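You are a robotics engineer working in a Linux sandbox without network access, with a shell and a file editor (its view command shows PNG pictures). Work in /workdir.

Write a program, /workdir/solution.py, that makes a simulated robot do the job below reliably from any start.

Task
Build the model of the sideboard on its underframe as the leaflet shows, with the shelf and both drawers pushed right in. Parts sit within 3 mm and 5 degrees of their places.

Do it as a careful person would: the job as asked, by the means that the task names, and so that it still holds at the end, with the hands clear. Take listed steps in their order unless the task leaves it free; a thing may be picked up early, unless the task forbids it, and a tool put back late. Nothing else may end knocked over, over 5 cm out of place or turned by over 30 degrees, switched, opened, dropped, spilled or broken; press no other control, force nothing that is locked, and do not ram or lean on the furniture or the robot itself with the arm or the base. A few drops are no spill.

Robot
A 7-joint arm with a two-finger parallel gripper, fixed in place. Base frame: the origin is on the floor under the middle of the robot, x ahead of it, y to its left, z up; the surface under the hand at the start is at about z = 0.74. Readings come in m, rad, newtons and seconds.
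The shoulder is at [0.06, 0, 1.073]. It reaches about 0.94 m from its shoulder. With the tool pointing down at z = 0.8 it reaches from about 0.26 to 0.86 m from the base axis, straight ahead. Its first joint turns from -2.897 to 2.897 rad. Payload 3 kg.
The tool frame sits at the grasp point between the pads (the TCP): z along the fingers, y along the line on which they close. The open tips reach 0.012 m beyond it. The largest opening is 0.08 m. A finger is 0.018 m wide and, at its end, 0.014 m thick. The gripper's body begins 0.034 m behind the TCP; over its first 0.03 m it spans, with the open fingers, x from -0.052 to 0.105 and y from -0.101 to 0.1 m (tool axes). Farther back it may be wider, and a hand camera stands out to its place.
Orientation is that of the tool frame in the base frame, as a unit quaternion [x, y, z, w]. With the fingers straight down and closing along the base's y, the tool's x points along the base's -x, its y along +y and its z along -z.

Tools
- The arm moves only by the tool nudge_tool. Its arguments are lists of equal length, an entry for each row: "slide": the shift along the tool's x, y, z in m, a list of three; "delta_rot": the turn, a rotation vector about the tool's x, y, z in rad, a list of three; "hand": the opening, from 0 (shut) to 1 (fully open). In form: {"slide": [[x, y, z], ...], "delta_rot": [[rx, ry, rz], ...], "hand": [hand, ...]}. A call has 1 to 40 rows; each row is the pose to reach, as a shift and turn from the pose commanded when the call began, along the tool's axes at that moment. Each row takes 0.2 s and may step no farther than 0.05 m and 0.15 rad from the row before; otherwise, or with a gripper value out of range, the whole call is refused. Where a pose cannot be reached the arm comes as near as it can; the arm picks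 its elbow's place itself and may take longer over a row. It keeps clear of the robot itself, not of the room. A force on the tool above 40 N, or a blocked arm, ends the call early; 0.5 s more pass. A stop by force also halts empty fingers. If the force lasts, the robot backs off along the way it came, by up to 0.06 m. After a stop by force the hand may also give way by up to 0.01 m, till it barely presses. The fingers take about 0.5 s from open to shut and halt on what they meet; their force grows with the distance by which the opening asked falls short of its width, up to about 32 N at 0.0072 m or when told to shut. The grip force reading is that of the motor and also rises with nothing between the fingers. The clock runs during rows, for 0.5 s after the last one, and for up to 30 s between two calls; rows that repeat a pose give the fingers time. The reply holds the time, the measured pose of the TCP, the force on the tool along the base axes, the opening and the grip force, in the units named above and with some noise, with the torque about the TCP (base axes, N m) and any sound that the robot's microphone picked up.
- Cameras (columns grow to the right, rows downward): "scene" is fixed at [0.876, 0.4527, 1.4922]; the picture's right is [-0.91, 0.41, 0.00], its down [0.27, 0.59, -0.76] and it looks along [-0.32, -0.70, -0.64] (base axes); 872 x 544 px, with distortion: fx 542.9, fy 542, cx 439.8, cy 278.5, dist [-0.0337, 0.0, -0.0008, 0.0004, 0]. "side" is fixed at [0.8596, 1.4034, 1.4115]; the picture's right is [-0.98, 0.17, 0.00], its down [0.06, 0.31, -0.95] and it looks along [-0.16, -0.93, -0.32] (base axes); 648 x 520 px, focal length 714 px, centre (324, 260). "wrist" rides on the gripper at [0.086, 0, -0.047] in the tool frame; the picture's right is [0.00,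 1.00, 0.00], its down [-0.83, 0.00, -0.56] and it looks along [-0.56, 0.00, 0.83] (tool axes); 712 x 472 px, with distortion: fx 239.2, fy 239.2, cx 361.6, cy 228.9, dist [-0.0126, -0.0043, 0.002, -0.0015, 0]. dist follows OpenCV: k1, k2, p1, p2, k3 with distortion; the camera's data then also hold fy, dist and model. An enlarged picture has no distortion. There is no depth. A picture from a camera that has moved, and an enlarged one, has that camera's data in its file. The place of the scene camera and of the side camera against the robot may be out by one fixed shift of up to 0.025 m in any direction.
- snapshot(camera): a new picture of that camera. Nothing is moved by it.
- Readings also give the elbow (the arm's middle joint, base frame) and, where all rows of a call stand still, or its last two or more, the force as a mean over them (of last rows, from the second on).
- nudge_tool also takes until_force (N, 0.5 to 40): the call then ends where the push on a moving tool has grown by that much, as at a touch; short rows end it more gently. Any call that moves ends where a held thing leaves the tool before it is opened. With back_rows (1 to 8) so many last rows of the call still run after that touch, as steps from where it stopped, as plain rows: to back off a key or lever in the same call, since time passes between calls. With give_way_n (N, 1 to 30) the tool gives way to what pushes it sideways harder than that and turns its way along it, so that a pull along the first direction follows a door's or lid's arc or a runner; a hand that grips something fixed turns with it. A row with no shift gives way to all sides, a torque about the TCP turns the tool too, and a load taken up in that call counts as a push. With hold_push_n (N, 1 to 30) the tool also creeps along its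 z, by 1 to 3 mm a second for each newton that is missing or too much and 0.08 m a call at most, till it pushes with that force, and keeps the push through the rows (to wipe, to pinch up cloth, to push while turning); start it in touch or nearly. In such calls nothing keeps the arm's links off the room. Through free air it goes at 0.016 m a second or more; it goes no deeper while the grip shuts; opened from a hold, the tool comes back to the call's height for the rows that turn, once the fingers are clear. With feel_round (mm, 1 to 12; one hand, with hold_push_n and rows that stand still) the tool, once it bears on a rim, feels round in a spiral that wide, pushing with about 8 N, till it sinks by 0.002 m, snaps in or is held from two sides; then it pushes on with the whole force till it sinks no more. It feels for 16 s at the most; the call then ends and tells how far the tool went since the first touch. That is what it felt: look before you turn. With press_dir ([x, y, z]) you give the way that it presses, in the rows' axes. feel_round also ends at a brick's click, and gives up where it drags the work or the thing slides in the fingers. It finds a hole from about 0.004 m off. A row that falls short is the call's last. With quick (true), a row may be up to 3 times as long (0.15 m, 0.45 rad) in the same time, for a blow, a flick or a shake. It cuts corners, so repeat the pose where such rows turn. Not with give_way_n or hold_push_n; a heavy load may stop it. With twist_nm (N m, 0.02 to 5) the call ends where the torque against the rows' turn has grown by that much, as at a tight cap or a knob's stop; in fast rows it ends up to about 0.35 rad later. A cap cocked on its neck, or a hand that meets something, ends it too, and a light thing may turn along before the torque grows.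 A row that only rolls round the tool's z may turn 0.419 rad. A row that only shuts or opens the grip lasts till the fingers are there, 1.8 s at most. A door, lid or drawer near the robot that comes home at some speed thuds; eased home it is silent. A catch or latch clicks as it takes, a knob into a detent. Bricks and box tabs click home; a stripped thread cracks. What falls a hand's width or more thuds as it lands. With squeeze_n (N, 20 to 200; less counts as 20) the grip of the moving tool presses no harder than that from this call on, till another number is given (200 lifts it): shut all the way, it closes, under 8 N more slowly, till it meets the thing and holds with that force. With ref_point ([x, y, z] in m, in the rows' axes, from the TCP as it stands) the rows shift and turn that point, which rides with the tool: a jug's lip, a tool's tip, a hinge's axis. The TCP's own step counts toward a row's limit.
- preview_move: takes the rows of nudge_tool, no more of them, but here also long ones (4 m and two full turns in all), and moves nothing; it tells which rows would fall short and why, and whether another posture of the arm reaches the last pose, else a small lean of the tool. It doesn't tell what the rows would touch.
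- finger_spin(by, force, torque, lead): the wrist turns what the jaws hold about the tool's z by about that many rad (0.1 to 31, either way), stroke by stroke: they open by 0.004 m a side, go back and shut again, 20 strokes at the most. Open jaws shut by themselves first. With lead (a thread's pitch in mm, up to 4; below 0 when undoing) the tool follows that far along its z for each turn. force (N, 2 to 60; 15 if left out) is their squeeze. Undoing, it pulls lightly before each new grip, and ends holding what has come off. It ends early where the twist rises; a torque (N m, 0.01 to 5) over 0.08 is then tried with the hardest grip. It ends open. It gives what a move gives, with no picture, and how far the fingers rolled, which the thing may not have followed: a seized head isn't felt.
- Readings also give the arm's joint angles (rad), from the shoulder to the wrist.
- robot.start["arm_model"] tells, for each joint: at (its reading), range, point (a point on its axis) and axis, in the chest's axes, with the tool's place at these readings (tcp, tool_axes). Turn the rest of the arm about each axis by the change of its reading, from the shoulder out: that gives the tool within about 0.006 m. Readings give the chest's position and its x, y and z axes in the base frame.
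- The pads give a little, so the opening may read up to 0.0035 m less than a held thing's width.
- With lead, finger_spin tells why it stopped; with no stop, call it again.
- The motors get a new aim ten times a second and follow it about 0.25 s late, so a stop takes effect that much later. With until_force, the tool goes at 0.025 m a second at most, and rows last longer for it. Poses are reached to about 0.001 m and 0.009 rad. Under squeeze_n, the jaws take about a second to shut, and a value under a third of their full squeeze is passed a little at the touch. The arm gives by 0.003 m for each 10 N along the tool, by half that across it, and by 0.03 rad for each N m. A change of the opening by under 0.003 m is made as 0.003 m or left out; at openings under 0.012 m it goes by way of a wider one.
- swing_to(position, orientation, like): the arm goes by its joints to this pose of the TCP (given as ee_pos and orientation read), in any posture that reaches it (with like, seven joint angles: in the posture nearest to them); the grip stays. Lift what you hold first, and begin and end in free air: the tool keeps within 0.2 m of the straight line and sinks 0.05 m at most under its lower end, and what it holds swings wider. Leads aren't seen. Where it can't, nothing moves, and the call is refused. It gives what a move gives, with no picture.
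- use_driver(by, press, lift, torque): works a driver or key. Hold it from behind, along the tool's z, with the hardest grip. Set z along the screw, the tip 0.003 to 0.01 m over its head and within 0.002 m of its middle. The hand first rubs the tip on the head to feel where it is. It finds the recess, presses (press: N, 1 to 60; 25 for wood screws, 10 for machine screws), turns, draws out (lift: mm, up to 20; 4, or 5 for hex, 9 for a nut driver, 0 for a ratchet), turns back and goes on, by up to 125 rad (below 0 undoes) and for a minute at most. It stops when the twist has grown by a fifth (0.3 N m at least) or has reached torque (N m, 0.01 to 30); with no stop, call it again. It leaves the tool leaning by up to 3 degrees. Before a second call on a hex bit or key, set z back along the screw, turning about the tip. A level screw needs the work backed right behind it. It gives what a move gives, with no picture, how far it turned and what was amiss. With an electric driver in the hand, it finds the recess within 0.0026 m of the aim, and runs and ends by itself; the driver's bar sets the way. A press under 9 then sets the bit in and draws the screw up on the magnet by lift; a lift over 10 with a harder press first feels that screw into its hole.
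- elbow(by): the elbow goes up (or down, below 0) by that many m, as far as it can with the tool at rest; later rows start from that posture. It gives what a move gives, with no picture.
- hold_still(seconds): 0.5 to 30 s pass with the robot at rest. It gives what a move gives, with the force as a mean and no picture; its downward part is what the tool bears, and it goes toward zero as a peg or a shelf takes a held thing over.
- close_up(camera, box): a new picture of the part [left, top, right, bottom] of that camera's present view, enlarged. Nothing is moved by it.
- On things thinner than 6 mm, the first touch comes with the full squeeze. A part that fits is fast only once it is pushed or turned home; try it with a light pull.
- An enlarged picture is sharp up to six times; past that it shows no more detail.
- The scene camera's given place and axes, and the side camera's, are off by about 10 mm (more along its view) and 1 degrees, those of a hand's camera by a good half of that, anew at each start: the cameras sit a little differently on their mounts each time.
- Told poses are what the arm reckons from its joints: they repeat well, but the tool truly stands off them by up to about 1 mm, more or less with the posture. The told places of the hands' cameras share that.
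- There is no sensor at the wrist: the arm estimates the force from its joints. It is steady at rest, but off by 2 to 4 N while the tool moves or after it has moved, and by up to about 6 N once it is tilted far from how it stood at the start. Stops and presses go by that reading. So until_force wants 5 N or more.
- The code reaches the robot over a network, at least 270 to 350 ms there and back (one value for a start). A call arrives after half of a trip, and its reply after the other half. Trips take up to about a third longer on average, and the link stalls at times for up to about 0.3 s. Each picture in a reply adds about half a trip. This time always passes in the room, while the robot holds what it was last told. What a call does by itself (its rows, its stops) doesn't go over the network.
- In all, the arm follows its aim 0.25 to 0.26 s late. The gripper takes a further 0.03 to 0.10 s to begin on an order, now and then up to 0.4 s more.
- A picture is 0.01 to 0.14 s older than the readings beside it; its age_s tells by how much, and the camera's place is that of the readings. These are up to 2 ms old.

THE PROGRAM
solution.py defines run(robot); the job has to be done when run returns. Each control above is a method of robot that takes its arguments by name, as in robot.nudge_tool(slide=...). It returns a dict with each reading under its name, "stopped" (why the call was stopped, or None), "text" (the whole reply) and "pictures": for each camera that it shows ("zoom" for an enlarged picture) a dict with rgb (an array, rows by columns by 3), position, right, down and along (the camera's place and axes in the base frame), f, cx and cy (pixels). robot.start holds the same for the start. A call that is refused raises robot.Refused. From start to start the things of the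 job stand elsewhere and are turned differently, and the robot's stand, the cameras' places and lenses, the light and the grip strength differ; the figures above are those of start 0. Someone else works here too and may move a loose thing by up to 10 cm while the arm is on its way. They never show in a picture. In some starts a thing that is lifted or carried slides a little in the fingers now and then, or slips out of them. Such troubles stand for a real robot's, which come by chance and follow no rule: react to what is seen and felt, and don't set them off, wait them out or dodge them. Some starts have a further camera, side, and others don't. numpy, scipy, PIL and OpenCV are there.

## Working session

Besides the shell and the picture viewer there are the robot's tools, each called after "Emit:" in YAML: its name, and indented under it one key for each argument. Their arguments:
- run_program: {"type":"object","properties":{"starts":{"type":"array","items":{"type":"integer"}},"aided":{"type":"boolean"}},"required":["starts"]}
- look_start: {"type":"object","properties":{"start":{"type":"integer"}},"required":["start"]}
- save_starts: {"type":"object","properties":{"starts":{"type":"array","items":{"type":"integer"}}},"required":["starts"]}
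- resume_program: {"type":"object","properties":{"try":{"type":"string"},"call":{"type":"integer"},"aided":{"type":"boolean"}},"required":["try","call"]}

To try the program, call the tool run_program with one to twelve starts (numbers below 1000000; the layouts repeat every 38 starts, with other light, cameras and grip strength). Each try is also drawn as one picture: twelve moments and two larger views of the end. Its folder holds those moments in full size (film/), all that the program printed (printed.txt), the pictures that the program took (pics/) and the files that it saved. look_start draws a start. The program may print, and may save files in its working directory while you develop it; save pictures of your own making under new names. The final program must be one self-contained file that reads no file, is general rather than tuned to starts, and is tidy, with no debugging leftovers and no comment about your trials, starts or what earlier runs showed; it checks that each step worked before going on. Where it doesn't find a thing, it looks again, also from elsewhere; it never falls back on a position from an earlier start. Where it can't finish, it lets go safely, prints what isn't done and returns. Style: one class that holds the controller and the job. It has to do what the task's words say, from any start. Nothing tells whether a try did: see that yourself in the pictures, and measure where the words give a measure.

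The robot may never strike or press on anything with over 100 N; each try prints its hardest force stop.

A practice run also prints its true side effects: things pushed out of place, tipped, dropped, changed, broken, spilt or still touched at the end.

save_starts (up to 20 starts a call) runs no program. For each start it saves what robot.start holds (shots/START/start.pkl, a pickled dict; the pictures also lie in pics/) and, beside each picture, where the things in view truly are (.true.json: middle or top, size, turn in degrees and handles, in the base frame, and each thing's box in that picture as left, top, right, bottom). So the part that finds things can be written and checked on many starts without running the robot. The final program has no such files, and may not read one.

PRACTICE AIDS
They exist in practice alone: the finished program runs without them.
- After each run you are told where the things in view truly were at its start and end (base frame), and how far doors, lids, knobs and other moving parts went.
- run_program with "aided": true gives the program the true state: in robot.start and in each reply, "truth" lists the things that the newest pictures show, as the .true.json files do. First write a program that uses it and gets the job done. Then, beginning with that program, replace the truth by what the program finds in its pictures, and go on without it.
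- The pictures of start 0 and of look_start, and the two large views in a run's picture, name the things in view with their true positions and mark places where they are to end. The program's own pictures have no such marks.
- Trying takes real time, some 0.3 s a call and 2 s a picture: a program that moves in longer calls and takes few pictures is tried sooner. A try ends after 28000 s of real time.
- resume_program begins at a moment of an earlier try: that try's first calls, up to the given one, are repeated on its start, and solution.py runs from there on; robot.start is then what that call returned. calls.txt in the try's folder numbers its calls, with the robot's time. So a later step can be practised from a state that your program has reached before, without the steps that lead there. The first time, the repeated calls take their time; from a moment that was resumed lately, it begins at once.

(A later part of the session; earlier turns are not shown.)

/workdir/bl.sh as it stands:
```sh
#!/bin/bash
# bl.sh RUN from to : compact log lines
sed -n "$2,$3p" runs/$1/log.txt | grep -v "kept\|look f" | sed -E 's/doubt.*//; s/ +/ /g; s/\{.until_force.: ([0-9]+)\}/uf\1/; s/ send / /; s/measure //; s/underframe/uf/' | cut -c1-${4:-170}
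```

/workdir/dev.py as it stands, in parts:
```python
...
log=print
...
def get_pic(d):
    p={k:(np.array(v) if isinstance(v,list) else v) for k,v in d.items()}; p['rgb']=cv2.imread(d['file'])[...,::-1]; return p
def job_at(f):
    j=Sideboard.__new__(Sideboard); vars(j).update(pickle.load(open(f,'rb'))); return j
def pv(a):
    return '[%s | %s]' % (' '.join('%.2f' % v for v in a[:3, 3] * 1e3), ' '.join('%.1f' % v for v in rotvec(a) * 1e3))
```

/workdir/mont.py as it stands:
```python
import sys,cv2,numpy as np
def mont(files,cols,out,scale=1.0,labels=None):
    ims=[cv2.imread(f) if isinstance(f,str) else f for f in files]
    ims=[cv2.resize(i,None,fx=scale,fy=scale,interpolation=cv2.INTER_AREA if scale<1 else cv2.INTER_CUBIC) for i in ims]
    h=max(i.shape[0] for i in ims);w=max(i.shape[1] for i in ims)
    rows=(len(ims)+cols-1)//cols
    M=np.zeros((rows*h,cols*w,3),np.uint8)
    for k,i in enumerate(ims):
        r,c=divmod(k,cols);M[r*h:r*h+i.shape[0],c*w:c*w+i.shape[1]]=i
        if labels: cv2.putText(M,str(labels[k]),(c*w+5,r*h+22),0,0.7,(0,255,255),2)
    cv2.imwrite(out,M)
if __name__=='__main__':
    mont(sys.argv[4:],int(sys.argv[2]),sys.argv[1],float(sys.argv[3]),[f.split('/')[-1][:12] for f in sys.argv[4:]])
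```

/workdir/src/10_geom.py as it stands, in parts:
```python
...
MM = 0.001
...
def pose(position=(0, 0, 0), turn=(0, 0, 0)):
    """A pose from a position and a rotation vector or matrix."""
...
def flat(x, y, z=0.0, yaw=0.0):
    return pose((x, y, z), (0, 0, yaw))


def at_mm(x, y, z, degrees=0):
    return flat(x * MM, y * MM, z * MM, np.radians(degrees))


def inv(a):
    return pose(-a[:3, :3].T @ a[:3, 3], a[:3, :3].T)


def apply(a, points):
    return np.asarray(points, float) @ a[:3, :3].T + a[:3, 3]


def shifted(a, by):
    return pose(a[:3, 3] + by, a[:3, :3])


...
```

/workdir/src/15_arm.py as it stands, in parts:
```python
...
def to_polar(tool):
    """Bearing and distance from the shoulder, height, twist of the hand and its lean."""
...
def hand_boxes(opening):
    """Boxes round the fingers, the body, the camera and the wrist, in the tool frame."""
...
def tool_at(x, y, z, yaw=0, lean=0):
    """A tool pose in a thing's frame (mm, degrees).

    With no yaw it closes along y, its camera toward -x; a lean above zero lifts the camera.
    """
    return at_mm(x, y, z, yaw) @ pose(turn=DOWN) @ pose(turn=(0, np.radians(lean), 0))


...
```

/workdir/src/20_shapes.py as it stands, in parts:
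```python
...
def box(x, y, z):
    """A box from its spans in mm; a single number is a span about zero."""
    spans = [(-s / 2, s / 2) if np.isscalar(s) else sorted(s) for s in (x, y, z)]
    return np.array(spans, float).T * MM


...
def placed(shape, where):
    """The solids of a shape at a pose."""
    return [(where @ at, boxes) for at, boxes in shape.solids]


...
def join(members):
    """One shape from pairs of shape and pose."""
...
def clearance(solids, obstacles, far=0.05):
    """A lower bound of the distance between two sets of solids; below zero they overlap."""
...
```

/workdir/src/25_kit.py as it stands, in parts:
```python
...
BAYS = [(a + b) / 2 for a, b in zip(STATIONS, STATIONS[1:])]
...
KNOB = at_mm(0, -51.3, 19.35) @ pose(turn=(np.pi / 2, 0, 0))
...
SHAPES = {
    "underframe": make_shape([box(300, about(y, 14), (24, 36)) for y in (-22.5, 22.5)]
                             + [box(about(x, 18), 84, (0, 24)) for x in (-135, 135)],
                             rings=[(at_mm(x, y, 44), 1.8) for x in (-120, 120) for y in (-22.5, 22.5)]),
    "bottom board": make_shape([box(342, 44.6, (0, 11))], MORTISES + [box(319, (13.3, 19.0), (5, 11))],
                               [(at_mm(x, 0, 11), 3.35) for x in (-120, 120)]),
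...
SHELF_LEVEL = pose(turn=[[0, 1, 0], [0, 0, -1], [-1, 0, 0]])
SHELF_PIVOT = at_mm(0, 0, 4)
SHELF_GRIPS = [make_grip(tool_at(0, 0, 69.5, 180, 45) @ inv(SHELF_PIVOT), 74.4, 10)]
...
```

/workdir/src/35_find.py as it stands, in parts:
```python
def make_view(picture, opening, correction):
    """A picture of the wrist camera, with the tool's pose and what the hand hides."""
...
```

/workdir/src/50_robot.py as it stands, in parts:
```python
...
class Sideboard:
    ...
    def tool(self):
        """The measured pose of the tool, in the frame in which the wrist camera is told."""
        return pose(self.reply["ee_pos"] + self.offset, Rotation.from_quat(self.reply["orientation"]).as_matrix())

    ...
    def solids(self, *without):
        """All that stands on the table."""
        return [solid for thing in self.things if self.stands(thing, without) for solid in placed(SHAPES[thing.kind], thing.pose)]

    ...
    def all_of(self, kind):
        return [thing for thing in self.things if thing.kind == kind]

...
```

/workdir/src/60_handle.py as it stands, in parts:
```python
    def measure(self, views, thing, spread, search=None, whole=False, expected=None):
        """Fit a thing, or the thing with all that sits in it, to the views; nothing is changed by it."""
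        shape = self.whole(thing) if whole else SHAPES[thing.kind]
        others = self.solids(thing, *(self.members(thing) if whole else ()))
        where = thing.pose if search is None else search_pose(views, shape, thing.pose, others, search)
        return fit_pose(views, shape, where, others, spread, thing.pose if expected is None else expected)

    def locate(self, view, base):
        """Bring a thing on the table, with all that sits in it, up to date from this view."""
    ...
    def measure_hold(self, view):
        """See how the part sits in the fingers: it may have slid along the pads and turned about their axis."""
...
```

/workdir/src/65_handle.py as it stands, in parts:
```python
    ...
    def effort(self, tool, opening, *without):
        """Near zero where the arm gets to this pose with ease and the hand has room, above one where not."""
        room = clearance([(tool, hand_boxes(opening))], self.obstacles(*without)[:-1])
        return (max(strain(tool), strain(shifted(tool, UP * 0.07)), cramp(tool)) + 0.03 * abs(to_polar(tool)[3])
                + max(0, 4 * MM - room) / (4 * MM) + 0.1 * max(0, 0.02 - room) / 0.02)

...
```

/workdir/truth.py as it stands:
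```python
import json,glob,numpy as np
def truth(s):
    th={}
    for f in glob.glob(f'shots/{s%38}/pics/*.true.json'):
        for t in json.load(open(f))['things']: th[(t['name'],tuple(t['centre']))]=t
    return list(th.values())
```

```bash
cd /workdir; python3 - <<'EOF'
import pickle,numpy as np
np.set_printoptions(suppress=True,precision=4,linewidth=200)
for s in (0,7):
    d=pickle.load(open(f'shots/{s}/start.pkl','rb'))
    print(d.keys()); m=d['arm_model']; print(m if s==0 else m['tcp'] if isinstance(m,dict) else ''); print(d['ee_pos'],d['chest position'],d['chest axes'],d['joint angles'])
EOF
cat ik.py | head -40; head -c 700 runs/026_start33/calls.txt; grep -c "look f" runs/026_start33/log.txt
```

```text
dict_keys(['stopped', 'text', 'time', 'ee_pos', 'orientation', 'force', 'torque', 'gripper_width', 'finger_force', 'joint angles', 'elbow', 'chest position', 'chest axes', 'pictures', 'arm_model'])
{'at': [0.21049, -0.52011, -1.00374, 2.43055, -0.49969, 1.06797, -0.46967], 'range': [[-2.86234, 2.86234], [-1.72788, 1.72788], [-2.86234, 2.86234], [0.10472, 3.03687], [-2.86234, 2.86234], [-0.57596, 3.12414], [-3.64774, 2.07694]], 'point': [[0.06, 0.0, 0.0], [0.06, 0.0, 0.0], [-0.0936, -0.0328, 0.2742], [-0.0414, -0.0928, 0.2962], [0.2717, -0.296, 0.174], [0.2717, -0.296, 0.174], [0.3501, -0.3357, 0.0669]], 'axis': [[0.0, 0.0, 1.0], [-0.209, 0.9779, 0.0], [-0.486, -0.1039, 0.8678], [0.6035, 0.6783, 0.4192], [0.7808, -0.396, -0.4833], [0.4522, 0.8919, -0.0003], [-0.0016, 0.0005, -1.0]], 'slides': [False, False, False, False, False, False, False], 'tcp': [0.3499, -0.3357, -0.0331], 'tool_axes': [[-1.0, -0.0005, 0.0016], [-0.0005, 1.0, 0.0005], [-0.0016, 0.0005, -1.0]]}
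[0.35, -0.3357, 1.0399] [0.0001, 0.0, 1.0731] [[1.0, 0.0, 0.0], [0.0, 1.0, 0.0], [0.0, 0.0, 1.0]] [0.211, -0.52, -1.004, 2.431, -0.499, 1.068, -0.469]
dict_keys(['stopped', 'text', 'time', 'ee_pos', 'orientation', 'force', 'torque', 'gripper_width', 'finger_force', 'joint angles', 'elbow', 'chest position', 'chest axes', 'pictures', 'arm_model'])
[0.3755, -0.2214, -0.0054]
[0.3754, -0.2214, 1.0675] [0.0001, -0.0, 1.0731] [[1.0, 0.0, 0.0], [0.0, 1.0, 0.0], [0.0, 0.0, 1.0]] [-0.295, -0.518, -0.297, 2.574, -0.166, 1.073, -0.475]
from dev import *
M=pickle.load(open('shots/0/start.pkl','rb'))['arm_model']; AT=np.array(M['at']); RG=np.array(M['range']); PT=np.array(M['point'])+[0,0,1.0731]; AX=np.array(M['axis']); AX/=norm(AX)[:,None]
T0=pose(np.array(M['tcp'])+[0,0,1.0731],Rotation.from_matrix(np.array(M['tool_axes']).T).as_matrix())
def rod(a,t):
    K=np.array([[0,-a[2],a[1]],[a[2],0,-a[0]],[-a[1],a[0],0]]); return np.eye(3)+np.sin(t)*K+(1-np.cos(t))*K@K
def fk(q):
    R=np.eye(3);p=np.zeros(3);P=[];A=[]
    for i in range(7):
        P.append(R@PT[i]+p);A.append(R@AX[i]); r=rod(AX[i],q[i]-AT[i]); p=p+R@(PT[i]-r@PT[i]); R=R@r
    T=np.eye(4);T[:3,:3]=R@T0[:3,:3];T[:3,3]=R@T0[:3,3]+p
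    return T,np.array(P),np.array(A)
def ik(G,q=None):
    pol=to_polar(G)
    if q is None: q=np.array([pol[0],0.2,0,2.0,0,0.9,np.clip(-0.785-pol[3],-3.4,1.9)])
    for it in range(150):
        T,P,A=fk(q); e=np.r_[G[:3,3]-T[:3,3],0.2*Rotation.from_matrix(G[:3,:3]@T[:3,:3].T).as_rotvec()]
        J=np.vstack([np.cross(A,T[:3,3]-P).T,0.2*A.T]); Ji=J.T@np.linalg.inv(J@J.T+1e-4*np.eye(6))
        g=np.exp(-(q-RG[:,0])/0.15)-np.exp(-(RG[:,1]-q)/0.15)
        d=Ji@e+(np.eye(7)-Ji@J)@g*0.1*(it<120); q=np.clip(q+d*min(1,0.25/norm(d)),RG[:,0],RG[:,1])
    m=np.minimum(q-RG[:,0],RG[:,1]-q)
    return (m.min() if norm(e)<0.001 else -norm(e)*10),m.argmin()+1,q
def layout(s):
    T=truth(s); u=[t for t in T if 'underframe' in t['name']][0]; m=flat(*u['centre'][:2],0.74,np.radians(u['yaw']))
    if m[:3,1]@(m[:3,3]-SHOULDER)<0: m=m@HALF_TURN
    g=sorted([t for t in T if 'grooved' in t['name']],key=lambda t:np.hypot(t['centre'][0]-.06,t['centre'][1]))[0]
    r=flat(*g['centre'][:2],0.74,np.radians(g['yaw']))
    if r[:3,0]@(r[:3,3]-SHOULDER)<0: r=r@HALF_TURN
    return m,r@flat(0.0875,0)
if __name__=='__main__':
  for s in range(38):
    m,r=layout(s); sh=r@in_slot(5); o=[]
    for yaw,b in ((np.pi,45),(np.pi,55),(0,35)):
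        G=sh@grip_at(0,0,70,yaw,np.radians(b)*(1 if yaw else -1)); assert G[:3,2]@sh[:3,0]>0
        o.append('%5.2f/%d'%ik(G)[:2])
    o.append('|')
    for yaw,b in ((0,45),(0,35),(np.pi,55)):
        G=m@grip_at(39,-140,90,np.pi/2+yaw,np.radians(b)*(1 if yaw else -1)); assert G[:3,2]@m[:3,1]>0
        o.append('%5.2f/%d'%ik(G)[:2])
    pm=to_polar(m@grip_at(0,0,0,np.pi/2)); pr=to_polar(sh@grip_at(0,0,0))
    print(s,'model r%.2f tw%5.2f shelf r%.2f tw%5.2f'%(pm[1],pm[3],pr[1],pr[3]),*o)
1 1.3 s nudge_tool
2 4.0 s nudge_tool
3 4.4 s snapshot
4 7.0 s nudge_tool
5 7.4 s snapshot
6 12.3 s nudge_tool
7 14.1 s nudge_tool
8 14.6 s snapshot
9 18.9 s nudge_tool
10 19.2 s snapshot
11 25.1 s nudge_tool
12 27.0 s nudge_tool
13 27.4 s snapshot
14 31.0 s nudge_tool
15 31.4 s snapshot
16 33.0 s nudge_tool
17 36.4 s swing_to
18 39.7 s nudge_tool
19 40.1 s snapshot
20 42.7 s nudge_tool
21 43.1 s snapshot
22 75.8 s nudge_tool
23 76.2 s snapshot
24 78.1 s nudge_tool
25 79.9 s nudge_tool
26 81.7 s nudge_tool
27 83.8 s nudge_tool
28 84.3 s snapshot
29 90.3 s nudge_tool
30 92.3 s nudge_tool
31 92.7 s snapshot
32 94.8 s nudge_tool
33 96.6 s nudge_tool
34 97.8 s nudge_tool
35 99.5 s nudge_tool
36 70
```

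```bash
cd /workdir; cat > /tmp/t.py <<'EOF'
import sys; sys.path.insert(0,'/workdir')
from dev import *
for d in sorted(glob.glob('runs/026_*')):
    j=job_at(sorted(glob.glob(d+'/ck*.pkl'))[0]); o=[]
    for dr in j.all_of('drawer'):
        p=to_polar(dr.pose@tool_at(0,-37,36,90,0))
        o.append('b%.2f r%.2f tw%5.2f e'%(p[0]-to_polar(j.model.pose)[0],p[1],p[3])+' '.join('%.1f'%j.effort(dr.pose@tool_at(0,-37,36,90,l),0.08,dr) for l in (0,-10,-20,-28)))
    print(d[-7:],'model r%.2f'%to_polar(j.model.pose)[1],' | '.join(o))
EOF
python3 /tmp/t.py; python3 mont.py /tmp/m.png 2 0.75 runs/026_start5/film/$(ls runs/026_start5/film | tail -1) runs/026_start5/pics/$(ls runs/026_start5/pics | grep png | tail -1); ls runs/026_start5/film
```

```text
_start1 model r0.49 b0.49 r0.56 tw-0.14 e2.1 0.9 0.9 0.9 | b-0.39 r0.58 tw 3.75 e1.2 1.2 1.2 1.2
start10 model r0.49 b0.45 r0.55 tw 2.67 e4.9 4.9 4.9 5.6 | b-0.54 r0.52 tw 3.05 e0.1 0.1 0.2 2.2
start11 model r0.55 b0.35 r0.63 tw-0.38 e0.0 0.0 0.0 0.0 | b-0.38 r0.48 tw-1.65 e0.0 0.0 0.1 1.7
start12 model r0.57 b0.48 r0.55 tw-0.73 e2.1 2.1 2.1 2.1 | b-0.44 r0.53 tw 0.32 e5.8 6.3 6.3 5.1
start29 model r0.47 b0.27 r0.67 tw 0.21 e0.0 0.0 0.1 1.0 | b-0.48 r0.48 tw 0.39 e0.1 0.0 0.0 0.4
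_start3 model r0.51 b0.23 r0.66 tw-0.99 e0.1 0.1 0.1 0.1 | b-0.42 r0.51 tw-1.37 e0.0 0.0 0.1 3.9
start33 model r0.45 b0.46 r0.50 tw 2.67 e0.1 0.1 0.2 1.8 | b-0.30 r0.65 tw-2.14 e1.0 1.0 1.0 1.0
_start4 model r0.61 b-0.42 r0.67 tw 1.88 e1.7 2.0 2.5 3.0 | b0.31 r0.71 tw 1.32 e0.0 0.0 0.0 0.1
_start5 model r0.56 b0.53 r0.54 tw-2.04 e4.8 6.4 6.4 6.4 | b-0.31 r0.65 tw-1.62 e0.0 0.1 0.1 4.0
_start6 model r0.61 b0.36 r0.57 tw 2.05 e0.1 0.1 0.1 0.1 | b-0.30 r0.68 tw-1.90 e0.4 0.4 0.4 2.9
_start7 model r0.49 b-0.38 r0.57 tw 3.88 e3.2 6.9 10.0 11.9 | b0.53 r0.62 tw 2.93 e6.3 6.1 6.9 7.2
_start8 model r0.54 b-0.43 r0.61 tw-0.03 e0.3 0.0 0.0 0.0 | b0.48 r0.56 tw-2.35 e7.8 8.3 8.3 8.3
00_0s.png
01_27s.png
02_96s.png
03_122s.png
04_157s.png
05_224s.png
06_278s.png
07_386s.png
08_478s.png
09_594s.png
10_820s.png
11_881s.png
```

View /tmp/m.png

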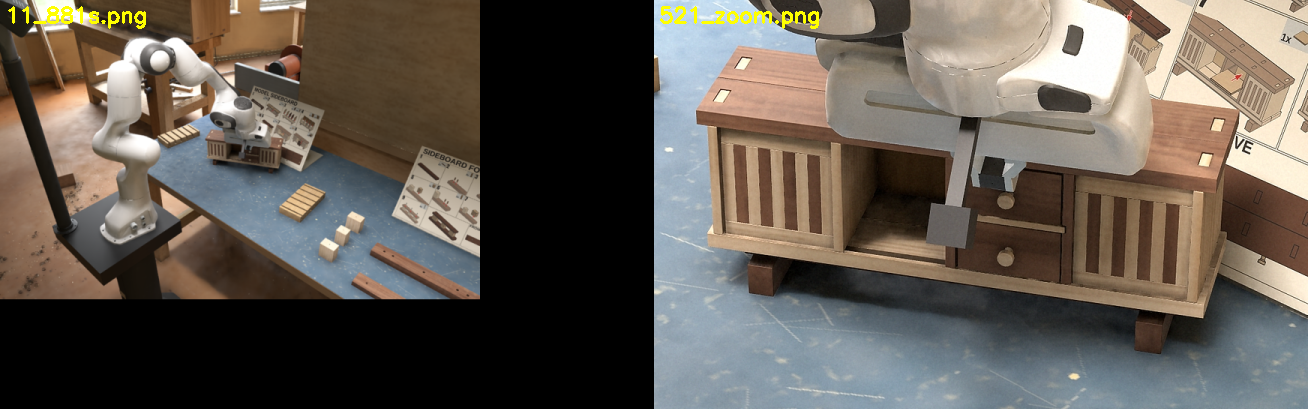

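```bash
cd /workdir; cat > /tmp/t.py <<'EOF'
import sys; sys.path.insert(0,'/workdir')
from dev import *
j=job_at(sorted(glob.glob('runs/026_start5/ck*.pkl'))[-1]); M=j.model.pose
drs=sorted([t for t in j.all_of('drawer')],key=lambda t:t.seat[2,3]); sh=j.all_of('shelf')[0]
for k,dr in enumerate(drs):
    oth=j.solids(*drs[k:])
    for gy in (-37,-40):
      print('drawer',k,gy,[(l,next(w for w in range(10,70) if clearance([(M@shifted(dr.seat,(0,-w*MM,0))@tool_at(0,gy,36,90,-l),hand_boxes(0.08))],oth)>2*MM)) for l in (0,5,10,15,20,28)])
    spot=apply(dr.seat,KNOB[:3,3])
    print(' push',[(l,round(clearance([(M@flat(*spot+(0,0.002,0))@tool_at(0,0,0,90,-l)@at_mm(9,0,-12),hand_boxes(0))],oth)/MM,1), round(clearance([(M@flat(*spot+(0,0.002,0))@tool_at(0,0,0,90,-l)@at_mm(9,0,-12),hand_boxes(0))],[(flat(0,0,j.table),np.array([box(3000,3000,(-100,0))]))])/MM)) for l in (0,10,15,20,25,30,33)])
oth=j.solids(sh,*drs)
print('shelf',[(l,next(w for w in range(10,70) if clearance([(M@shifted(sh.seat,(0,-w*MM,0))@SHELF_GRIPS[0].pose@SHELF_PIVOT@pose(turn=(0,np.radians(-45-0)+0,0))@pose(turn=(0,np.radians(s*90-s*l),0))@inv(SHELF_PIVOT),hand_boxes(0.08))],oth)>2*MM)) for l in (0,5,10,17) for s in (1,)])
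spot=apply(sh.seat,np.array((0.7,0,80.5))*MM)
print(' push',[(l,round(clearance([(M@flat(*spot+(0,0.002,0))@tool_at(0,0,0,90,-l)@at_mm(9,0,-12),hand_boxes(0))],oth)/MM,1)) for l in (0,10,15,20,22,25,30,33)])
EOF
python3 /tmp/t.py; ./bl.sh 026_start29 $(grep -n "STEP 16" runs/026_start29/log.txt | cut -d: -f1) 2000 150 | tail -62
```

```text
drawer 0 -37 [(0, 58), (5, 54), (10, 50), (15, 45), (20, 40), (28, 28)]
drawer 0 -40 [(0, 55), (5, 51), (10, 47), (15, 42), (20, 37), (28, 25)]
 push [(0, np.float64(-20.0), 50), (10, np.float64(-16.4), 50), (15, np.float64(-15.8), 50), (20, np.float64(-12.4), 50), (25, np.float64(-6.5), 50), (30, np.float64(-0.4), 50), (33, np.float64(3.3), 50)]
drawer 1 -37 [(0, 17), (5, 16), (10, 17), (15, 18), (20, 19), (28, 20)]
drawer 1 -40 [(0, 14), (5, 13), (10, 14), (15, 15), (20, 16), (28, 17)]
 push [(0, np.float64(6.9), 50), (10, np.float64(10.5), 50), (15, np.float64(12.2), 50), (20, np.float64(13.8), 50), (25, np.float64(15.4), 50), (30, np.float64(17.1), 50), (33, np.float64(18.0), 50)]
shelf [(0, 66), (5, 61), (10, 52), (17, 30)]
 push [(0, np.float64(-9.5)), (10, np.float64(-8.2)), (15, np.float64(-4.1)), (20, np.float64(0.1)), (22, np.float64(1.8)), (25, np.float64(4.3)), (30, np.float64(7.7)), (33, np.float64(9.1))]
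 392 t765 n6 err [-0.12 -0.55 -0.60 | 1.3 -3.5 -2.9] F[0.7, -0.1, -2.3] q1.0,0.4,-0.2,2.5,-0.4,-0.3,0.4 w69.2 
 hold sup 0.88 w513 d(tool) [0.05 -0.01 -0.72 | -1.1 1.3 1.1] 
 394 t772 n23 err [-0.25 0.11 30.31 | 3.2 214.8 2.9] F[-1.8, 0.7, -1.1] q-0.3,-0.1,0.9,3.0,1.2,-0.1,-0.7 w69.2 [38.88 -113.34 70.24 | -214.8 -0.4 3.5]
 {'out of reach, approached as far as the arm can': "row 21 (row 21: the arm can't take that pose from this posture; short by 0.013 m and 0.087 rad)"}
NOTE unwind [-0.321, -0.075, 0.862, 2.99, 1.23, -0.099, -0.681]
 395 t775 n12 err [0.14 -0.24 0.24 | -2.0 2.0 -1.9] F[-1.0, 1.0, -1.4] q-0.9,-0.4,1.0,2.3,0.4,1.1,-0.1 w69.2 [9.66 30.19 291.13 | -495.8 1.4 2.3] 
 397 t783 n12 err [-0.15 -0.29 -0.39 | -1.5 -1.5 -1.5] F[-0.8, 0.4, -1.1] q-0.9,-1.0,1.9,2.9,2.3,0.6,-1.1 w69.2 [39.39 -104.84 46.66 | 1.5 -1.4 -1.5] 
 hold sup 0.85 w481 d(tool) [0.33 0.13 -0.43 | -0.2 2.2 -0.1] 
 uf+ sup 0.75 n791 d [-0.59 -0.24 0.33 | 3.3 2.9 -0.2] 
 399 t785 n4 err [0.72 0.15 0.45 | 0.8 2.1 4.2] F[-1.1, -0.3, 0.2] q-1.0,-1.0,1.9,2.9,2.3,0.7,-1.1 w69.2 [38.65 -91.11 48.08 | -2.1 0.7 4.2] 
 hold sup 0.81 w431 d(tool) [0.35 0.16 -0.27 | -2.3 1.7 0.7] 
 uf+ sup 0.74 n832 d [0.39 0.16 0.12 | 2.8 0.5 -0.7] 
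 401 t787 n2 err [0.58 0.02 0.23 | 2.7 6.6 5.5] F[-1.2, -0.2, -0.4] q-1.0,-1.0,1.9,2.9,2.3,0.7,-1.1 w69.2 [38.68 -87.40 47.69 | -6.7 2.6 5.5] 
 402 t789 n3 err [0.38 0.02 0.03 | 2.2 0.3 -0.8] F[-0.8, -0.5, 0.0] q-1.0,-1.0,1.9,2.9,2.3,0.7,-1.1 w69.2 [38.93 -87.38 47.72 | -0.3 2.2 -0.8] 
 403 t791 n5 err [0.19 0.14 0.69 | 2.2 0.3 -0.8] F[-0.8, -1.0, -0.5] q-1.0,-1.0,1.9,2.9,2.3,0.7,-1.1 w69.2 [38.81 -80.57 48.37 | -0.3 2.2 -0.8] 
 hold sup 0.90 w526 d(tool) [0.14 0.06 -0.06 | -0.2 1.5 -0.4] 
 uf+ sup 0.73 n858 d [-0.08 0.68 -0.10 | 7.1 -1.2 0.6] 
 SLIDE at 0.0 0.0 shove 0.4 held 0.3
 way 29.0
 406 t796 n14 uf10 err [0.04 -0.53 0.37 | 0.3 1.9 -0.8] F[0.2, 0.3, -1.4] q-1.2,-1.1,1.9,2.8,2.2,0.7,-1.1 w69.2 [39.56 -32.86 48.01 | -1.9 0.2 -0.8] 
 uf+ sup 0.80 n807 d [-0.11 0.61 -0.41 | -0.8 0.4 2.5] 
 409 t798 n1 err [0.34 -0.03 0.37 | 2.2 1.8 -0.3] F[0.45, 0.55, -0.83] q-1.2,-1.1,1.9,2.8,2.2,0.7,-1.1 w80.2 
 410 t800 n4 err [0.29 -0.07 0.23 | 2.2 1.8 -0.3] F[0.3, 1.4, -1.2] q-1.1,-1.0,1.8,2.9,2.1,0.7,-1.1 w80.2 
 411 t802 n2 err [-0.17 0.06 0.54 | -1.0 -4.3 -1.1] F[0.3, 1.0, -0.3] q-0.9,-1.1,1.8,2.9,2.3,0.6,-1.1 w0.0 
 uf+ sup 0.70 n1265 d [-0.19 0.19 -0.42 | -4.1 -1.7 1.0] 
 drawer sup 0.55 n130 d [0.42 1.49 -0.68 | 4.2 -2.6 9.4] 
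 WAY [0.51 -27.69 -0.77 | 4.2 -2.6 9.4]
 413 t804 n3 err [0.47 -0.31 -0.02 | -1.3 0.4 -2.7] F[-1.3, 1.1, 1.3] q-1.1,-1.1,2.0,2.9,2.4,0.7,-1.2 w0.0 
 414 t806 n8 uf12 err [-0.48 0.17 -0.25 | -1.2 2.3 -2.7] F[-0.8, 1.1, 0.3] q-1.1,-1.1,2.0,2.8,2.4,0.7,-1.2 w0.0 
 uf+ sup 0.81 n853 d [-0.19 -0.38 -0.17 | -4.4 1.5 -0.5] 
 416 t808 n4 uf12 err [0.03 0.04 0.33 | -1.2 2.3 -2.7] F[-0.5, 0.5, 0.5] q-1.1,-1.2,2.0,2.8,2.4,0.7,-1.2 w0.0 
 uf+ sup 0.79 n838 d [-0.17 -0.16 0.04 | -0.7 1.1 -1.1] 
 418 t811 n4 uf12 err [0.48 0.36 0.54 | -1.2 2.3 -2.7] F[-0.1, 0.9, -0.3] q-1.2,-1.2,2.0,2.8,2.4,0.7,-1.1 w0.0 
 uf+ sup 0.83 n783 d [-0.04 0.18 0.06 | -0.5 1.1 -2.0] 
 420 t813 n4 uf12 err [-0.48 0.50 0.50 | -1.2 2.3 -2.7] F[-0.2, 0.8, -1.0] q-1.2,-1.2,1.9,2.8,2.4,0.7,-1.1 w0.0 
 422 t815 n3 err [0.42 0.20 0.51 | -1.2 2.3 -2.7] F[0.1, 1.0, -1.6] q-1.2,-1.2,2.0,2.8,2.4,0.7,-1.1 w0.0 
 423 t817 n3 err [-0.38 0.14 -0.37 | -1.2 2.3 -2.7] F[0.0, 0.6, -1.2] q-1.1,-1.1,1.8,2.8,2.3,0.7,-1.1 w0.0 
 uf+ sup 0.72 n1244 d [-0.00 -0.18 -0.09 | -1.8 -1.5 -1.2] 
 drawer sup 0.67 n102 d [0.16 -3.66 -0.27 | 5.9 3.7 -4.1] 
 WAY [0.00 -3.23 -0.10 | 5.9 3.7 -4.1]
 425 t819 n3 err [0.20 -0.25 0.25 | 0.2 -2.0 -1.5] F[-0.6, 1.7, -0.4] q-1.1,-1.2,2.0,2.8,2.4,0.7,-1.2 w0.0 
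 426 t821 n8 uf12 err [-0.56 -0.08 0.34 | 0.3 0.5 -1.5] F[-2.9, 0.7, 0.4] q-1.2,-1.2,1.9,2.8,2.4,0.7,-1.1 w0.0 
 428 t824 n4 err [-0.26 0.72 0.24 | 0.3 0.5 -1.5] F[-0.9, 1.2, 0.4] q-1.2,-1.2,2.0,2.8,2.4,0.7,-1.1 w0.0 
 429 t825 n3 err [0.04 0.13 -0.15 | 0.3 0.5 -1.5] F[0.0, 0.5, 0.1] q-1.1,-1.1,1.8,2.8,2.3,0.7,-1.1 w0.0 
 uf+ sup 0.72 n1244 d [-0.01 0.11 -0.11 | 0.3 0.9 1.3] 
 drawer sup 0.80 n96 d [-0.47 -2.73 0.64 | -16.8 2.9 -1.2] 
 WAY [-0.60 -3.47 0.69 | -16.8 2.9 -1.2]
 431 t827 n3 err [0.39 0.27 -0.09 | -1.0 -3.6 5.4] F[-0.3, -0.1, -1.5] q-1.1,-1.2,2.0,2.8,2.4,0.7,-1.2 w0.0 
 432 t830 n7 uf12 err [-0.63 -0.28 0.50 | -2.3 -1.1 2.9] F[-3.8, 0.6, -0.5] q-1.2,-1.2,1.9,2.8,2.4,0.7,-1.2 w0.0 
 434 t832 n3 err [0.47 0.32 0.70 | -0.4 -1.2 3.4] F[-0.9, 1.0, -0.2] q-1.2,-1.2,1.9,2.8,2.4,0.7,-1.2 w0.0 
 435 t833 n3 err [-0.73 -0.17 0.41 | -0.4 -1.2 3.4] F[-0.2, 0.3, -0.7] q-1.1,-1.1,1.8,2.8,2.3,0.7,-1.1 w0.0 
 uf+ sup 0.74 n1251 d [0.14 0.70 -0.10 | 1.0 0.0 1.5] 
 drawer sup 0.82 n100 d [0.13 -4.22 0.86 | -18.2 3.9 -0.9] 
 WAY [-0.05 -5.03 0.95 | -18.2 3.9 -0.9]
 437 t835 n3 err [-0.38 -0.18 0.39 | -0.5 -2.7 1.9] F[0.4, 0.1, -0.6] q-1.1,-1.2,2.0,2.8,2.4,0.7,-1.2 w0.0 
 438 t838 n8 uf12 err [-0.39 0.17 0.36 | -2.4 -0.2 1.4] F[-3.7, 1.2, -0.3] q-1.2,-1.2,1.9,2.8,2.4,0.7,-1.2 w0.0 
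 440 t840 n3 err [0.81 -0.02 0.37 | -0.4 -0.2 1.9] F[-0.2, 1.1, 0.2] q-1.2,-1.2,1.9,2.8,2.4,0.7,-1.2 w0.0 
 441 t841 n3 err [-0.29 0.31 -0.31 | -0.4 -0.2 1.9] F[-0.3, 1.0, 0.2] q-1.1,-1.1,1.8,2.8,2.3,0.7,-1.1 w0.0 
 uf+ sup 0.74 n1250 d [-0.12 0.62 0.08 | -1.2 -0.4 4.4] 
 drawer sup 0.59 n102 d [-0.39 -1.77 -0.36 | 4.5 3.8 -5.7] 
 WAY [-0.54 -1.34 -0.20 | 4.5 3.8 -5.7]
END real 1553
```

```bash
cd /workdir; ./bl.sh 026_start1 $(grep -n "STEP 15" runs/026_start1/log.txt | cut -d: -f1) 2000 160 | tail -52 | head -36; ls runs/026_start1/pics | grep png | tail -22 | tr '\n' ' '; ls runs/026_start1 | grep fit | tail -18 | tr '\n' ' '
```

```text
 uf+ sup 0.72 n1172 d [-0.05 0.32 0.59 | -1.2 -1.4 4.1] 
 352 t671 n4 err [0.08 -0.20 -0.00 | 1.0 1.0 -3.9] F[-0.8, 1.4, 0.9] q1.4,0.4,-1.3,2.8,1.9,0.4,-1.6 w74.4 [39.51 -51.69 89.42 | 1210.9 1207.4 -1213.3] 
 hold sup 0.83 w504 d(tool) [0.17 -0.05 -0.07 | 0.4 -0.1 -0.2] 
 uf+ sup 0.74 n1138 d [-0.12 -0.01 0.41 | 4.0 -0.5 -1.3] 
 354 t672 n2 err [0.05 0.14 -0.01 | 0.9 4.9 -2.6] F[-1.1, 0.6, -0.8] q1.4,0.4,-1.3,2.8,1.9,0.4,-1.6 w74.4 [39.06 -47.71 89.11 | 1207.0 1205.3 -1214.3] 
 355 t674 n5 err [0.16 0.11 0.17 | 0.9 4.9 -2.6] F[-1.7, 1.1, 1.0] q1.4,0.4,-1.3,2.7,1.9,0.4,-1.6 w74.4 [39.10 -40.61 89.29 | 1207.0 1205.3 -1214.3] 
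 hold sup 0.80 w514 d(tool) [0.14 -0.08 -0.06 | 0.2 -0.2 -0.1] 
 uf+ sup 0.76 n1086 d [0.16 0.05 -0.27 | 0.6 0.2 0.5] 
 SLIDE at 0.0 0.0 shove 0.0 held 0.2
 way 20.0
 358 t680 n16 uf10 err [-0.11 0.10 -0.06 | 0.7 4.7 -2.6] F[-3.2, -1.5, 0.2] q1.3,0.5,-1.1,2.6,1.8,0.4,-1.5 w74.4 [39.10 16.03 89.07 | 1207.2 1205.2 -1214.0] 
 uf+ sup 0.70 n925 d [-0.34 0.38 -0.25 | -0.0 -0.3 1.2] 
 361 t682 n1 err [-0.01 0.30 -0.06 | 0.4 4.7 -0.6] F[-2.67, -0.84, 0.47] q1.3,0.5,-1.1,2.6,1.8,0.4,-1.5 w80.0 
 362 t683 n4 err [0.42 0.18 0.10 | 0.4 4.7 -0.6] F[1.4, 0.3, -0.3] q1.4,0.4,-1.3,2.7,1.6,0.3,-1.4 w80.0 
 363 t685 n2 err [0.58 -0.25 -0.16 | -1.6 -0.1 3.2] F[-0.8, 0.2, 0.2] q1.6,0.3,-1.4,2.7,1.7,0.3,-1.5 w0.0 
 uf+ sup 0.77 n1189 d [-0.12 0.70 -0.16 | -0.9 0.4 2.4] 
 shelf sup 0.53 n57 d [-0.19 -0.27 -4.81 | 6.7 -1.8 -3.0] 
 WAY [-0.79 -15.21 0.37 | -1.8 3.0 -6.7]
 365 t687 n3 err [0.65 -0.15 1.01 | -1.9 -3.0 0.9] F[-0.9, 0.5, 5.7] q1.3,0.5,-1.2,2.6,1.9,0.4,-1.6 w0.0 
 366 t689 n8 uf12 err [-8.37 -1.21 0.99 | -1.9 -1.0 0.9] F[0.8, 0.6, 0.3] q1.3,0.5,-1.2,2.6,1.8,0.4,-1.6 w0.0 stopped in row 6: the force on the tool changed by
 {'stopped in row 6': "the force on the tool changed by as much as was asked; the commanded pose now lies on the row's line, as far along as the tool got"}
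 uf+ sup 0.71 n1086 d [0.14 3.72 -0.08 | -0.7 -0.2 18.9] 
NOTE shoved at 10.0
 369 t691 n2 err [-0.98 1.52 -0.89 | -1.9 -1.0 0.9] F[-0.2, 0.4, 1.0] q1.3,0.5,-1.2,2.6,1.8,0.4,-1.6 w0.0 
 370 t692 n3 err [-1.39 1.17 -0.98 | -1.9 -1.0 0.9] F[0.2, 0.1, 0.0] q1.5,0.3,-1.4,2.7,1.6,0.3,-1.5 w0.0 
 uf+ sup 0.76 n1205 d [0.10 3.95 -0.13 | -1.6 0.1 19.4] 
 shelf sup 0.58 n55 d [0.15 0.07 0.42 | -1.1 -3.5 -3.7] 
 WAY [-0.22 -10.75 0.12 | -3.5 3.7 1.1]
 372 t694 n3 err [-0.41 0.00 -0.57 | 7.5 -0.3 -4.5] F[0.6, 0.6, 2.2] q1.3,0.5,-1.2,2.6,1.8,0.4,-1.6 w0.0 
 373 t697 n8 uf12 err [0.08 -0.10 -0.07 | -2.3 -2.6 -6.4] F[-0.8, -0.1, -0.4] q1.2,0.5,-1.1,2.6,1.8,0.4,-1.6 w0.0 
 uf+ sup 0.71 n1039 d [-0.01 0.01 -0.09 | 0.3 -0.2 -0.3] 
 375 t699 n4 uf12 err [0.35 -0.21 -0.17 | -0.7 -2.5 -4.0] F[-0.7, 0.6, -0.2] q1.2,0.5,-1.1,2.6,1.8,0.4,-1.5 w0.0 
 377 t701 n3 err [0.24 0.40 0.03 | -0.7 -2.5 -4.0] F[1.3, 0.1, 2.0] q1.2,0.5,-1.1,2.6,1.8,0.4,-1.6 w0.0 
 378 t703 n3 err [0.41 0.13 0.03 | -0.7 -2.5 -4.0] F[-0.2, 2.0, -1.1] q1.4,0.4,-1.3,2.7,1.6,0.3,-1.4 w0.0 
 uf+ sup 0.80 n1098 d [0.10 0.03 0.19 | 0.3 0.1 0.5] 
 shelf sup 0.95 n45 d [0.18 0.01 -2.13 | 0.2 0.6 -1.1] 
378_wrist.png 381_zoom.png 386_wrist.png 393_wrist.png 395_wrist.png 397_wrist.png 400_wrist.png 401_zoom.png 403_wrist.png 404_zoom.png 409_wrist.png 412_wrist.png 413_zoom.png 416_wrist.png 419_wrist.png 421_zoom.png 424_wrist.png 427_zoom.png 430_wrist.png 433_zoom.png 436_wrist.png 437_zoom.png fit0323.jpg fit0326.jpg fit0332.jpg fit0335.jpg fit0338.jpg fit0343.jpg fit0349.jpg fit0351.jpg fit0353.jpg fit0356.jpg fit0359.jpg fit0364.jpg fit0367.jpg fit0371.jpg fit0374.jpg fit0379.jpg fit0385.jpg fit0391.jpg 
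```

```bash
cd /workdir/runs/026_start1; python3 ../../mont.py /tmp/m.png 3 0.72 pics/404_zoom.png fit0364.jpg fit0367.jpg fit0371.jpg pics/421_zoom.png pics/437_zoom.png
```

```text
(no output)
```

View /tmp/m.png

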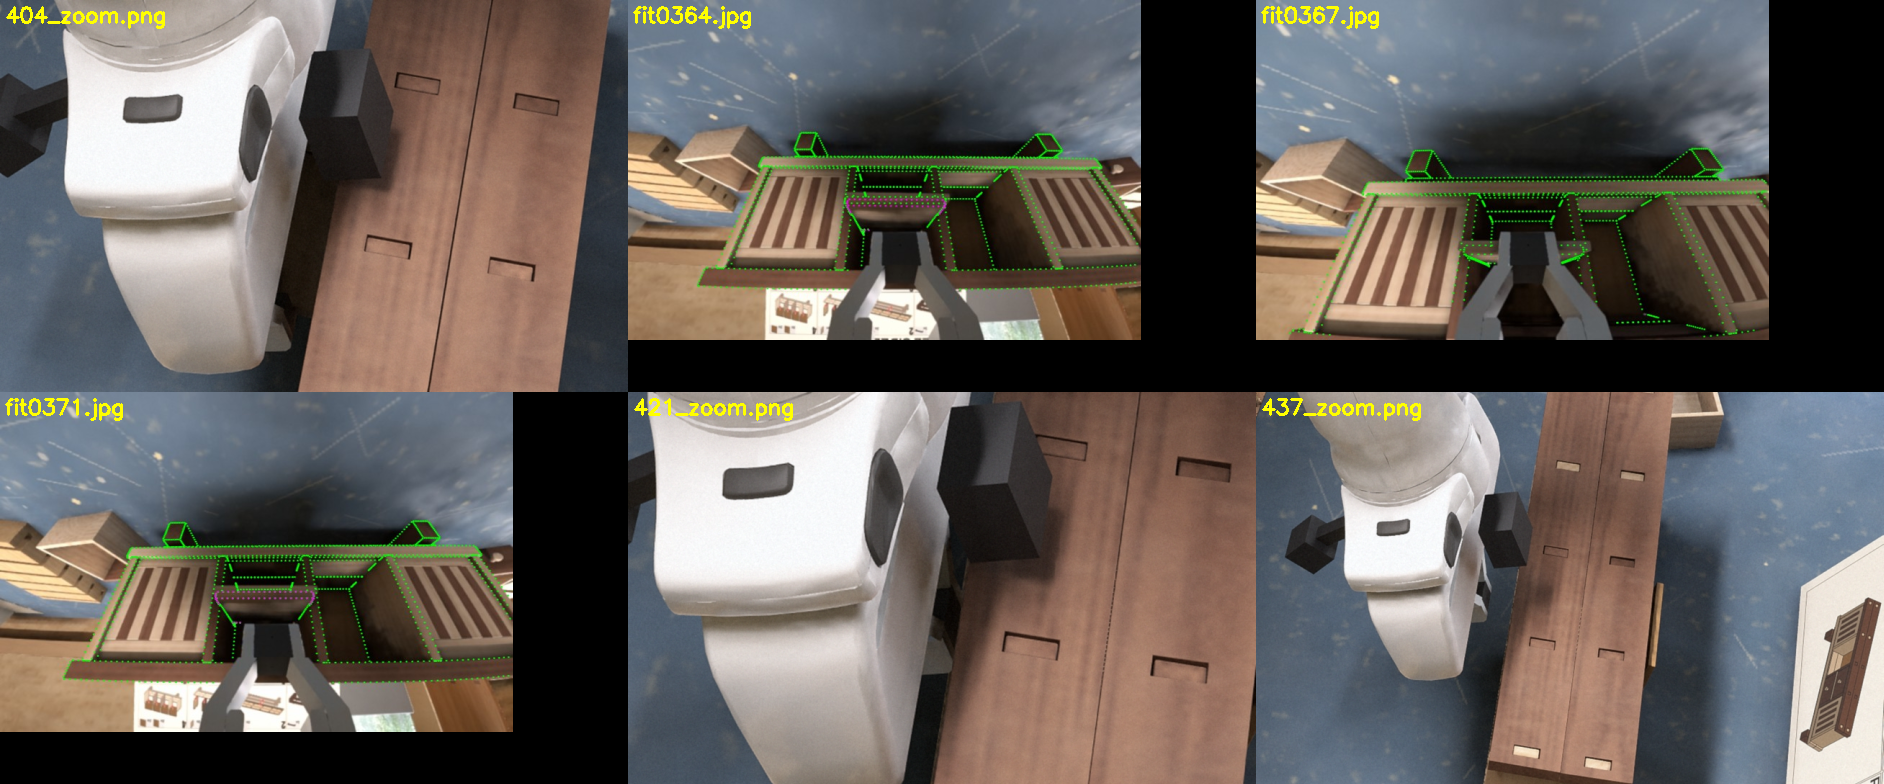

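```bash
cd /workdir/runs/026_start1; python3 - <<'EOF'
import cv2,numpy as np
ims=[]
for f in ('403','409','412','416','419','424'):
    im=cv2.imread(f'pics/{f}_wrist.png')[200:440,240:500]; im=np.clip(255*(im/255.)**0.6,0,255).astype(np.uint8); im=cv2.resize(im,None,fx=2.2,fy=2.2,interpolation=cv2.INTER_CUBIC); cv2.putText(im,f,(5,20),0,0.7,(0,255,255),2); ims.append(im)
cv2.imwrite('/tmp/m.png',np.vstack([np.hstack(ims[:3]),np.hstack(ims[3:])]))
EOF
```

```text
(no output)
```

View /tmp/m.png

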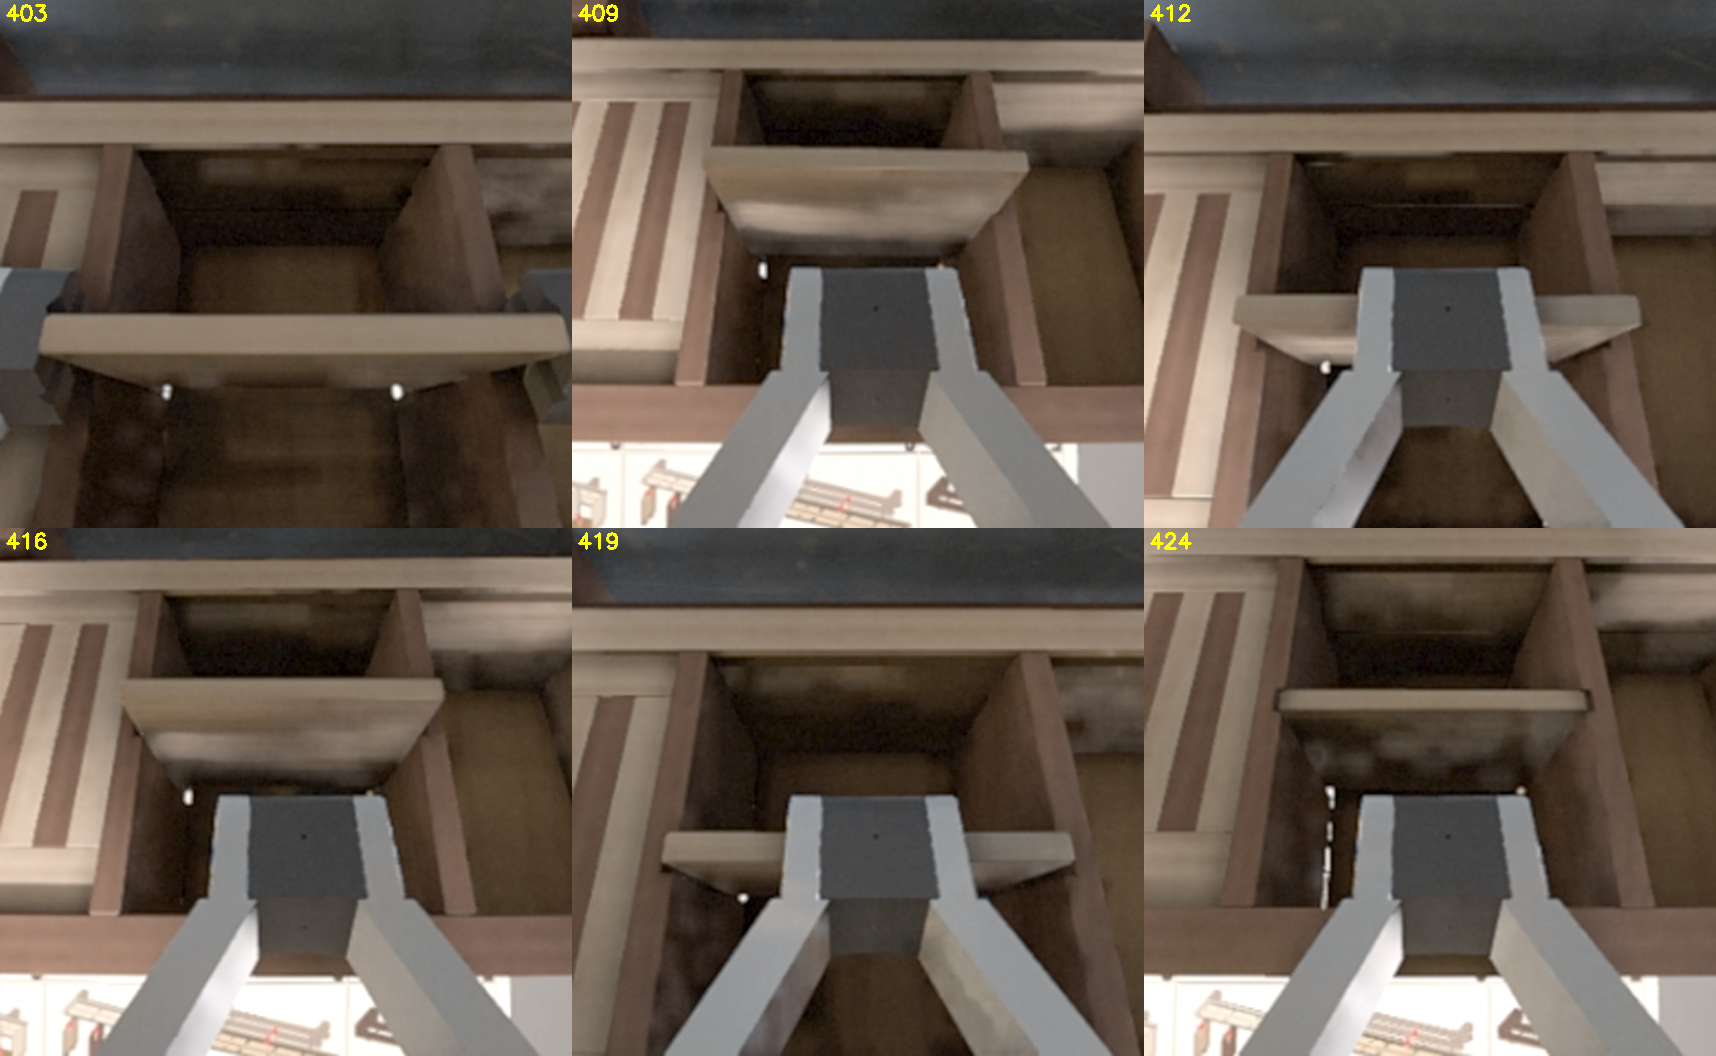

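```bash
cd /workdir; cat >> dev.py <<'EOF'
def view_at(run,n,j,opening):
    f=glob.glob(f'runs/{run}/pics/{n:03d}_*.json'); f=[x for x in f if 'true' not in x and ('wrist' in x or 'zoom' in x)][0]
    d=json.load(open(f)); d['file']=f[:-5]+'.png'
    return make_view(get_pic(d),opening,j.correction)
def ck_of(run,label):
    n=[int(l.split()[1]) for l in open(f'runs/{run}/log.txt') if l.startswith('CK') and label+' real' in l][-1]
    return job_at(f'runs/{run}/ck{n:04d}.pkl')
EOF
cat > /tmp/t.py <<'EOF'
import sys; sys.path.insert(0,'/workdir')
from dev import *
run='026_start1'; j=ck_of(run,'shelf level'); sh=j.held; seat=at_mm(BAYS[2], 36.15, 89.2) @ SHELF_LEVEL
v=view_at(run,403,j,0.0744); v.hand+=placed(SHAPES['shelf'],v.tool@j.hold); f=j.measure_hold(v); print(j.locate(v,j.model)); print(pv(inv(j.model.pose)@v.tool@j.hold@inv(seat)),f.support)
print(pv(inv(j.model.pose)@v.tool))
j.held=None; sh.base=j.model; sh.seat=seat
for n in (409,412,416,419,424):
    v=view_at(run,n,j,0); sh.pose=j.model.pose@shifted(seat,(0,-0.2,0)); j.locate(v,j.model); o=[]
    for w in range(-4,36,2):
        sh.pose=j.model.pose@shifted(seat,(0,-w*MM,0)); f=j.measure([v],sh,np.array([.5,.5,1,5,5,5])*MM); o.append((round(f.support,2),round(f.worth),round((seat-inv(j.model.pose)@f.pose)[1,3]/MM,1),round((inv(j.model.pose)@f.pose-seat)[2,3]/MM,1)))
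    print(n,[tuple(map(float,x)) for x in sorted(o)[::-1][:6]])
EOF
python3 /tmp/t.py
```

```text
     kept 0.84 w498 [0.30 -0.07 -0.16 | 0.4 0.2 -0.2]
True
[-0.47 -20.91 0.37 | -5.2 3.3 -2.0] 0.8380809226437403
[38.51 -62.52 92.83 | -2031.1 2031.0 367.4]
409 [(0.89, 310.0, 27.8, -0.0), (0.88, 379.0, 28.1, -0.0), (0.87, 301.0, 27.4, -0.1), (0.87, 290.0, 26.9, -0.2), (0.86, 374.0, 28.4, 0.1), (0.85, 367.0, 28.7, 0.1)]
412 [(0.35, 154.0, 24.0, -0.0), (0.33, 144.0, 23.6, -0.0), (0.31, 111.0, 22.7, -0.1), (0.3, 115.0, 23.2, -0.1), (0.29, 127.0, 25.5, 0.1), (0.29, 117.0, 29.9, 0.4)]
416 [(0.81, 288.0, 22.3, 0.1), (0.8, 269.0, 21.9, 0.0), (0.8, 259.0, 21.4, -0.1), (0.8, 256.0, 21.0, -0.2), (0.75, 309.0, 22.6, 0.3), (0.69, 288.0, 24.5, 0.8)]
419 [(0.39, 203.0, 4.4, -0.0), (0.39, 199.0, 4.0, -0.1), (0.38, 203.0, 4.8, -0.0), (0.38, 184.0, 3.3, -0.1), (0.34, 170.0, 7.2, 0.1), (0.33, 146.0, 9.3, 0.4)]
424 [(0.99, 296.0, -2.7, -0.3), (0.98, 341.0, 3.1, 1.0), (0.98, 338.0, 2.4, 0.9), (0.95, 292.0, -2.2, -0.2), (0.94, 305.0, -1.5, -0.0), (0.47, 74.0, 6.6, -0.8)]
```

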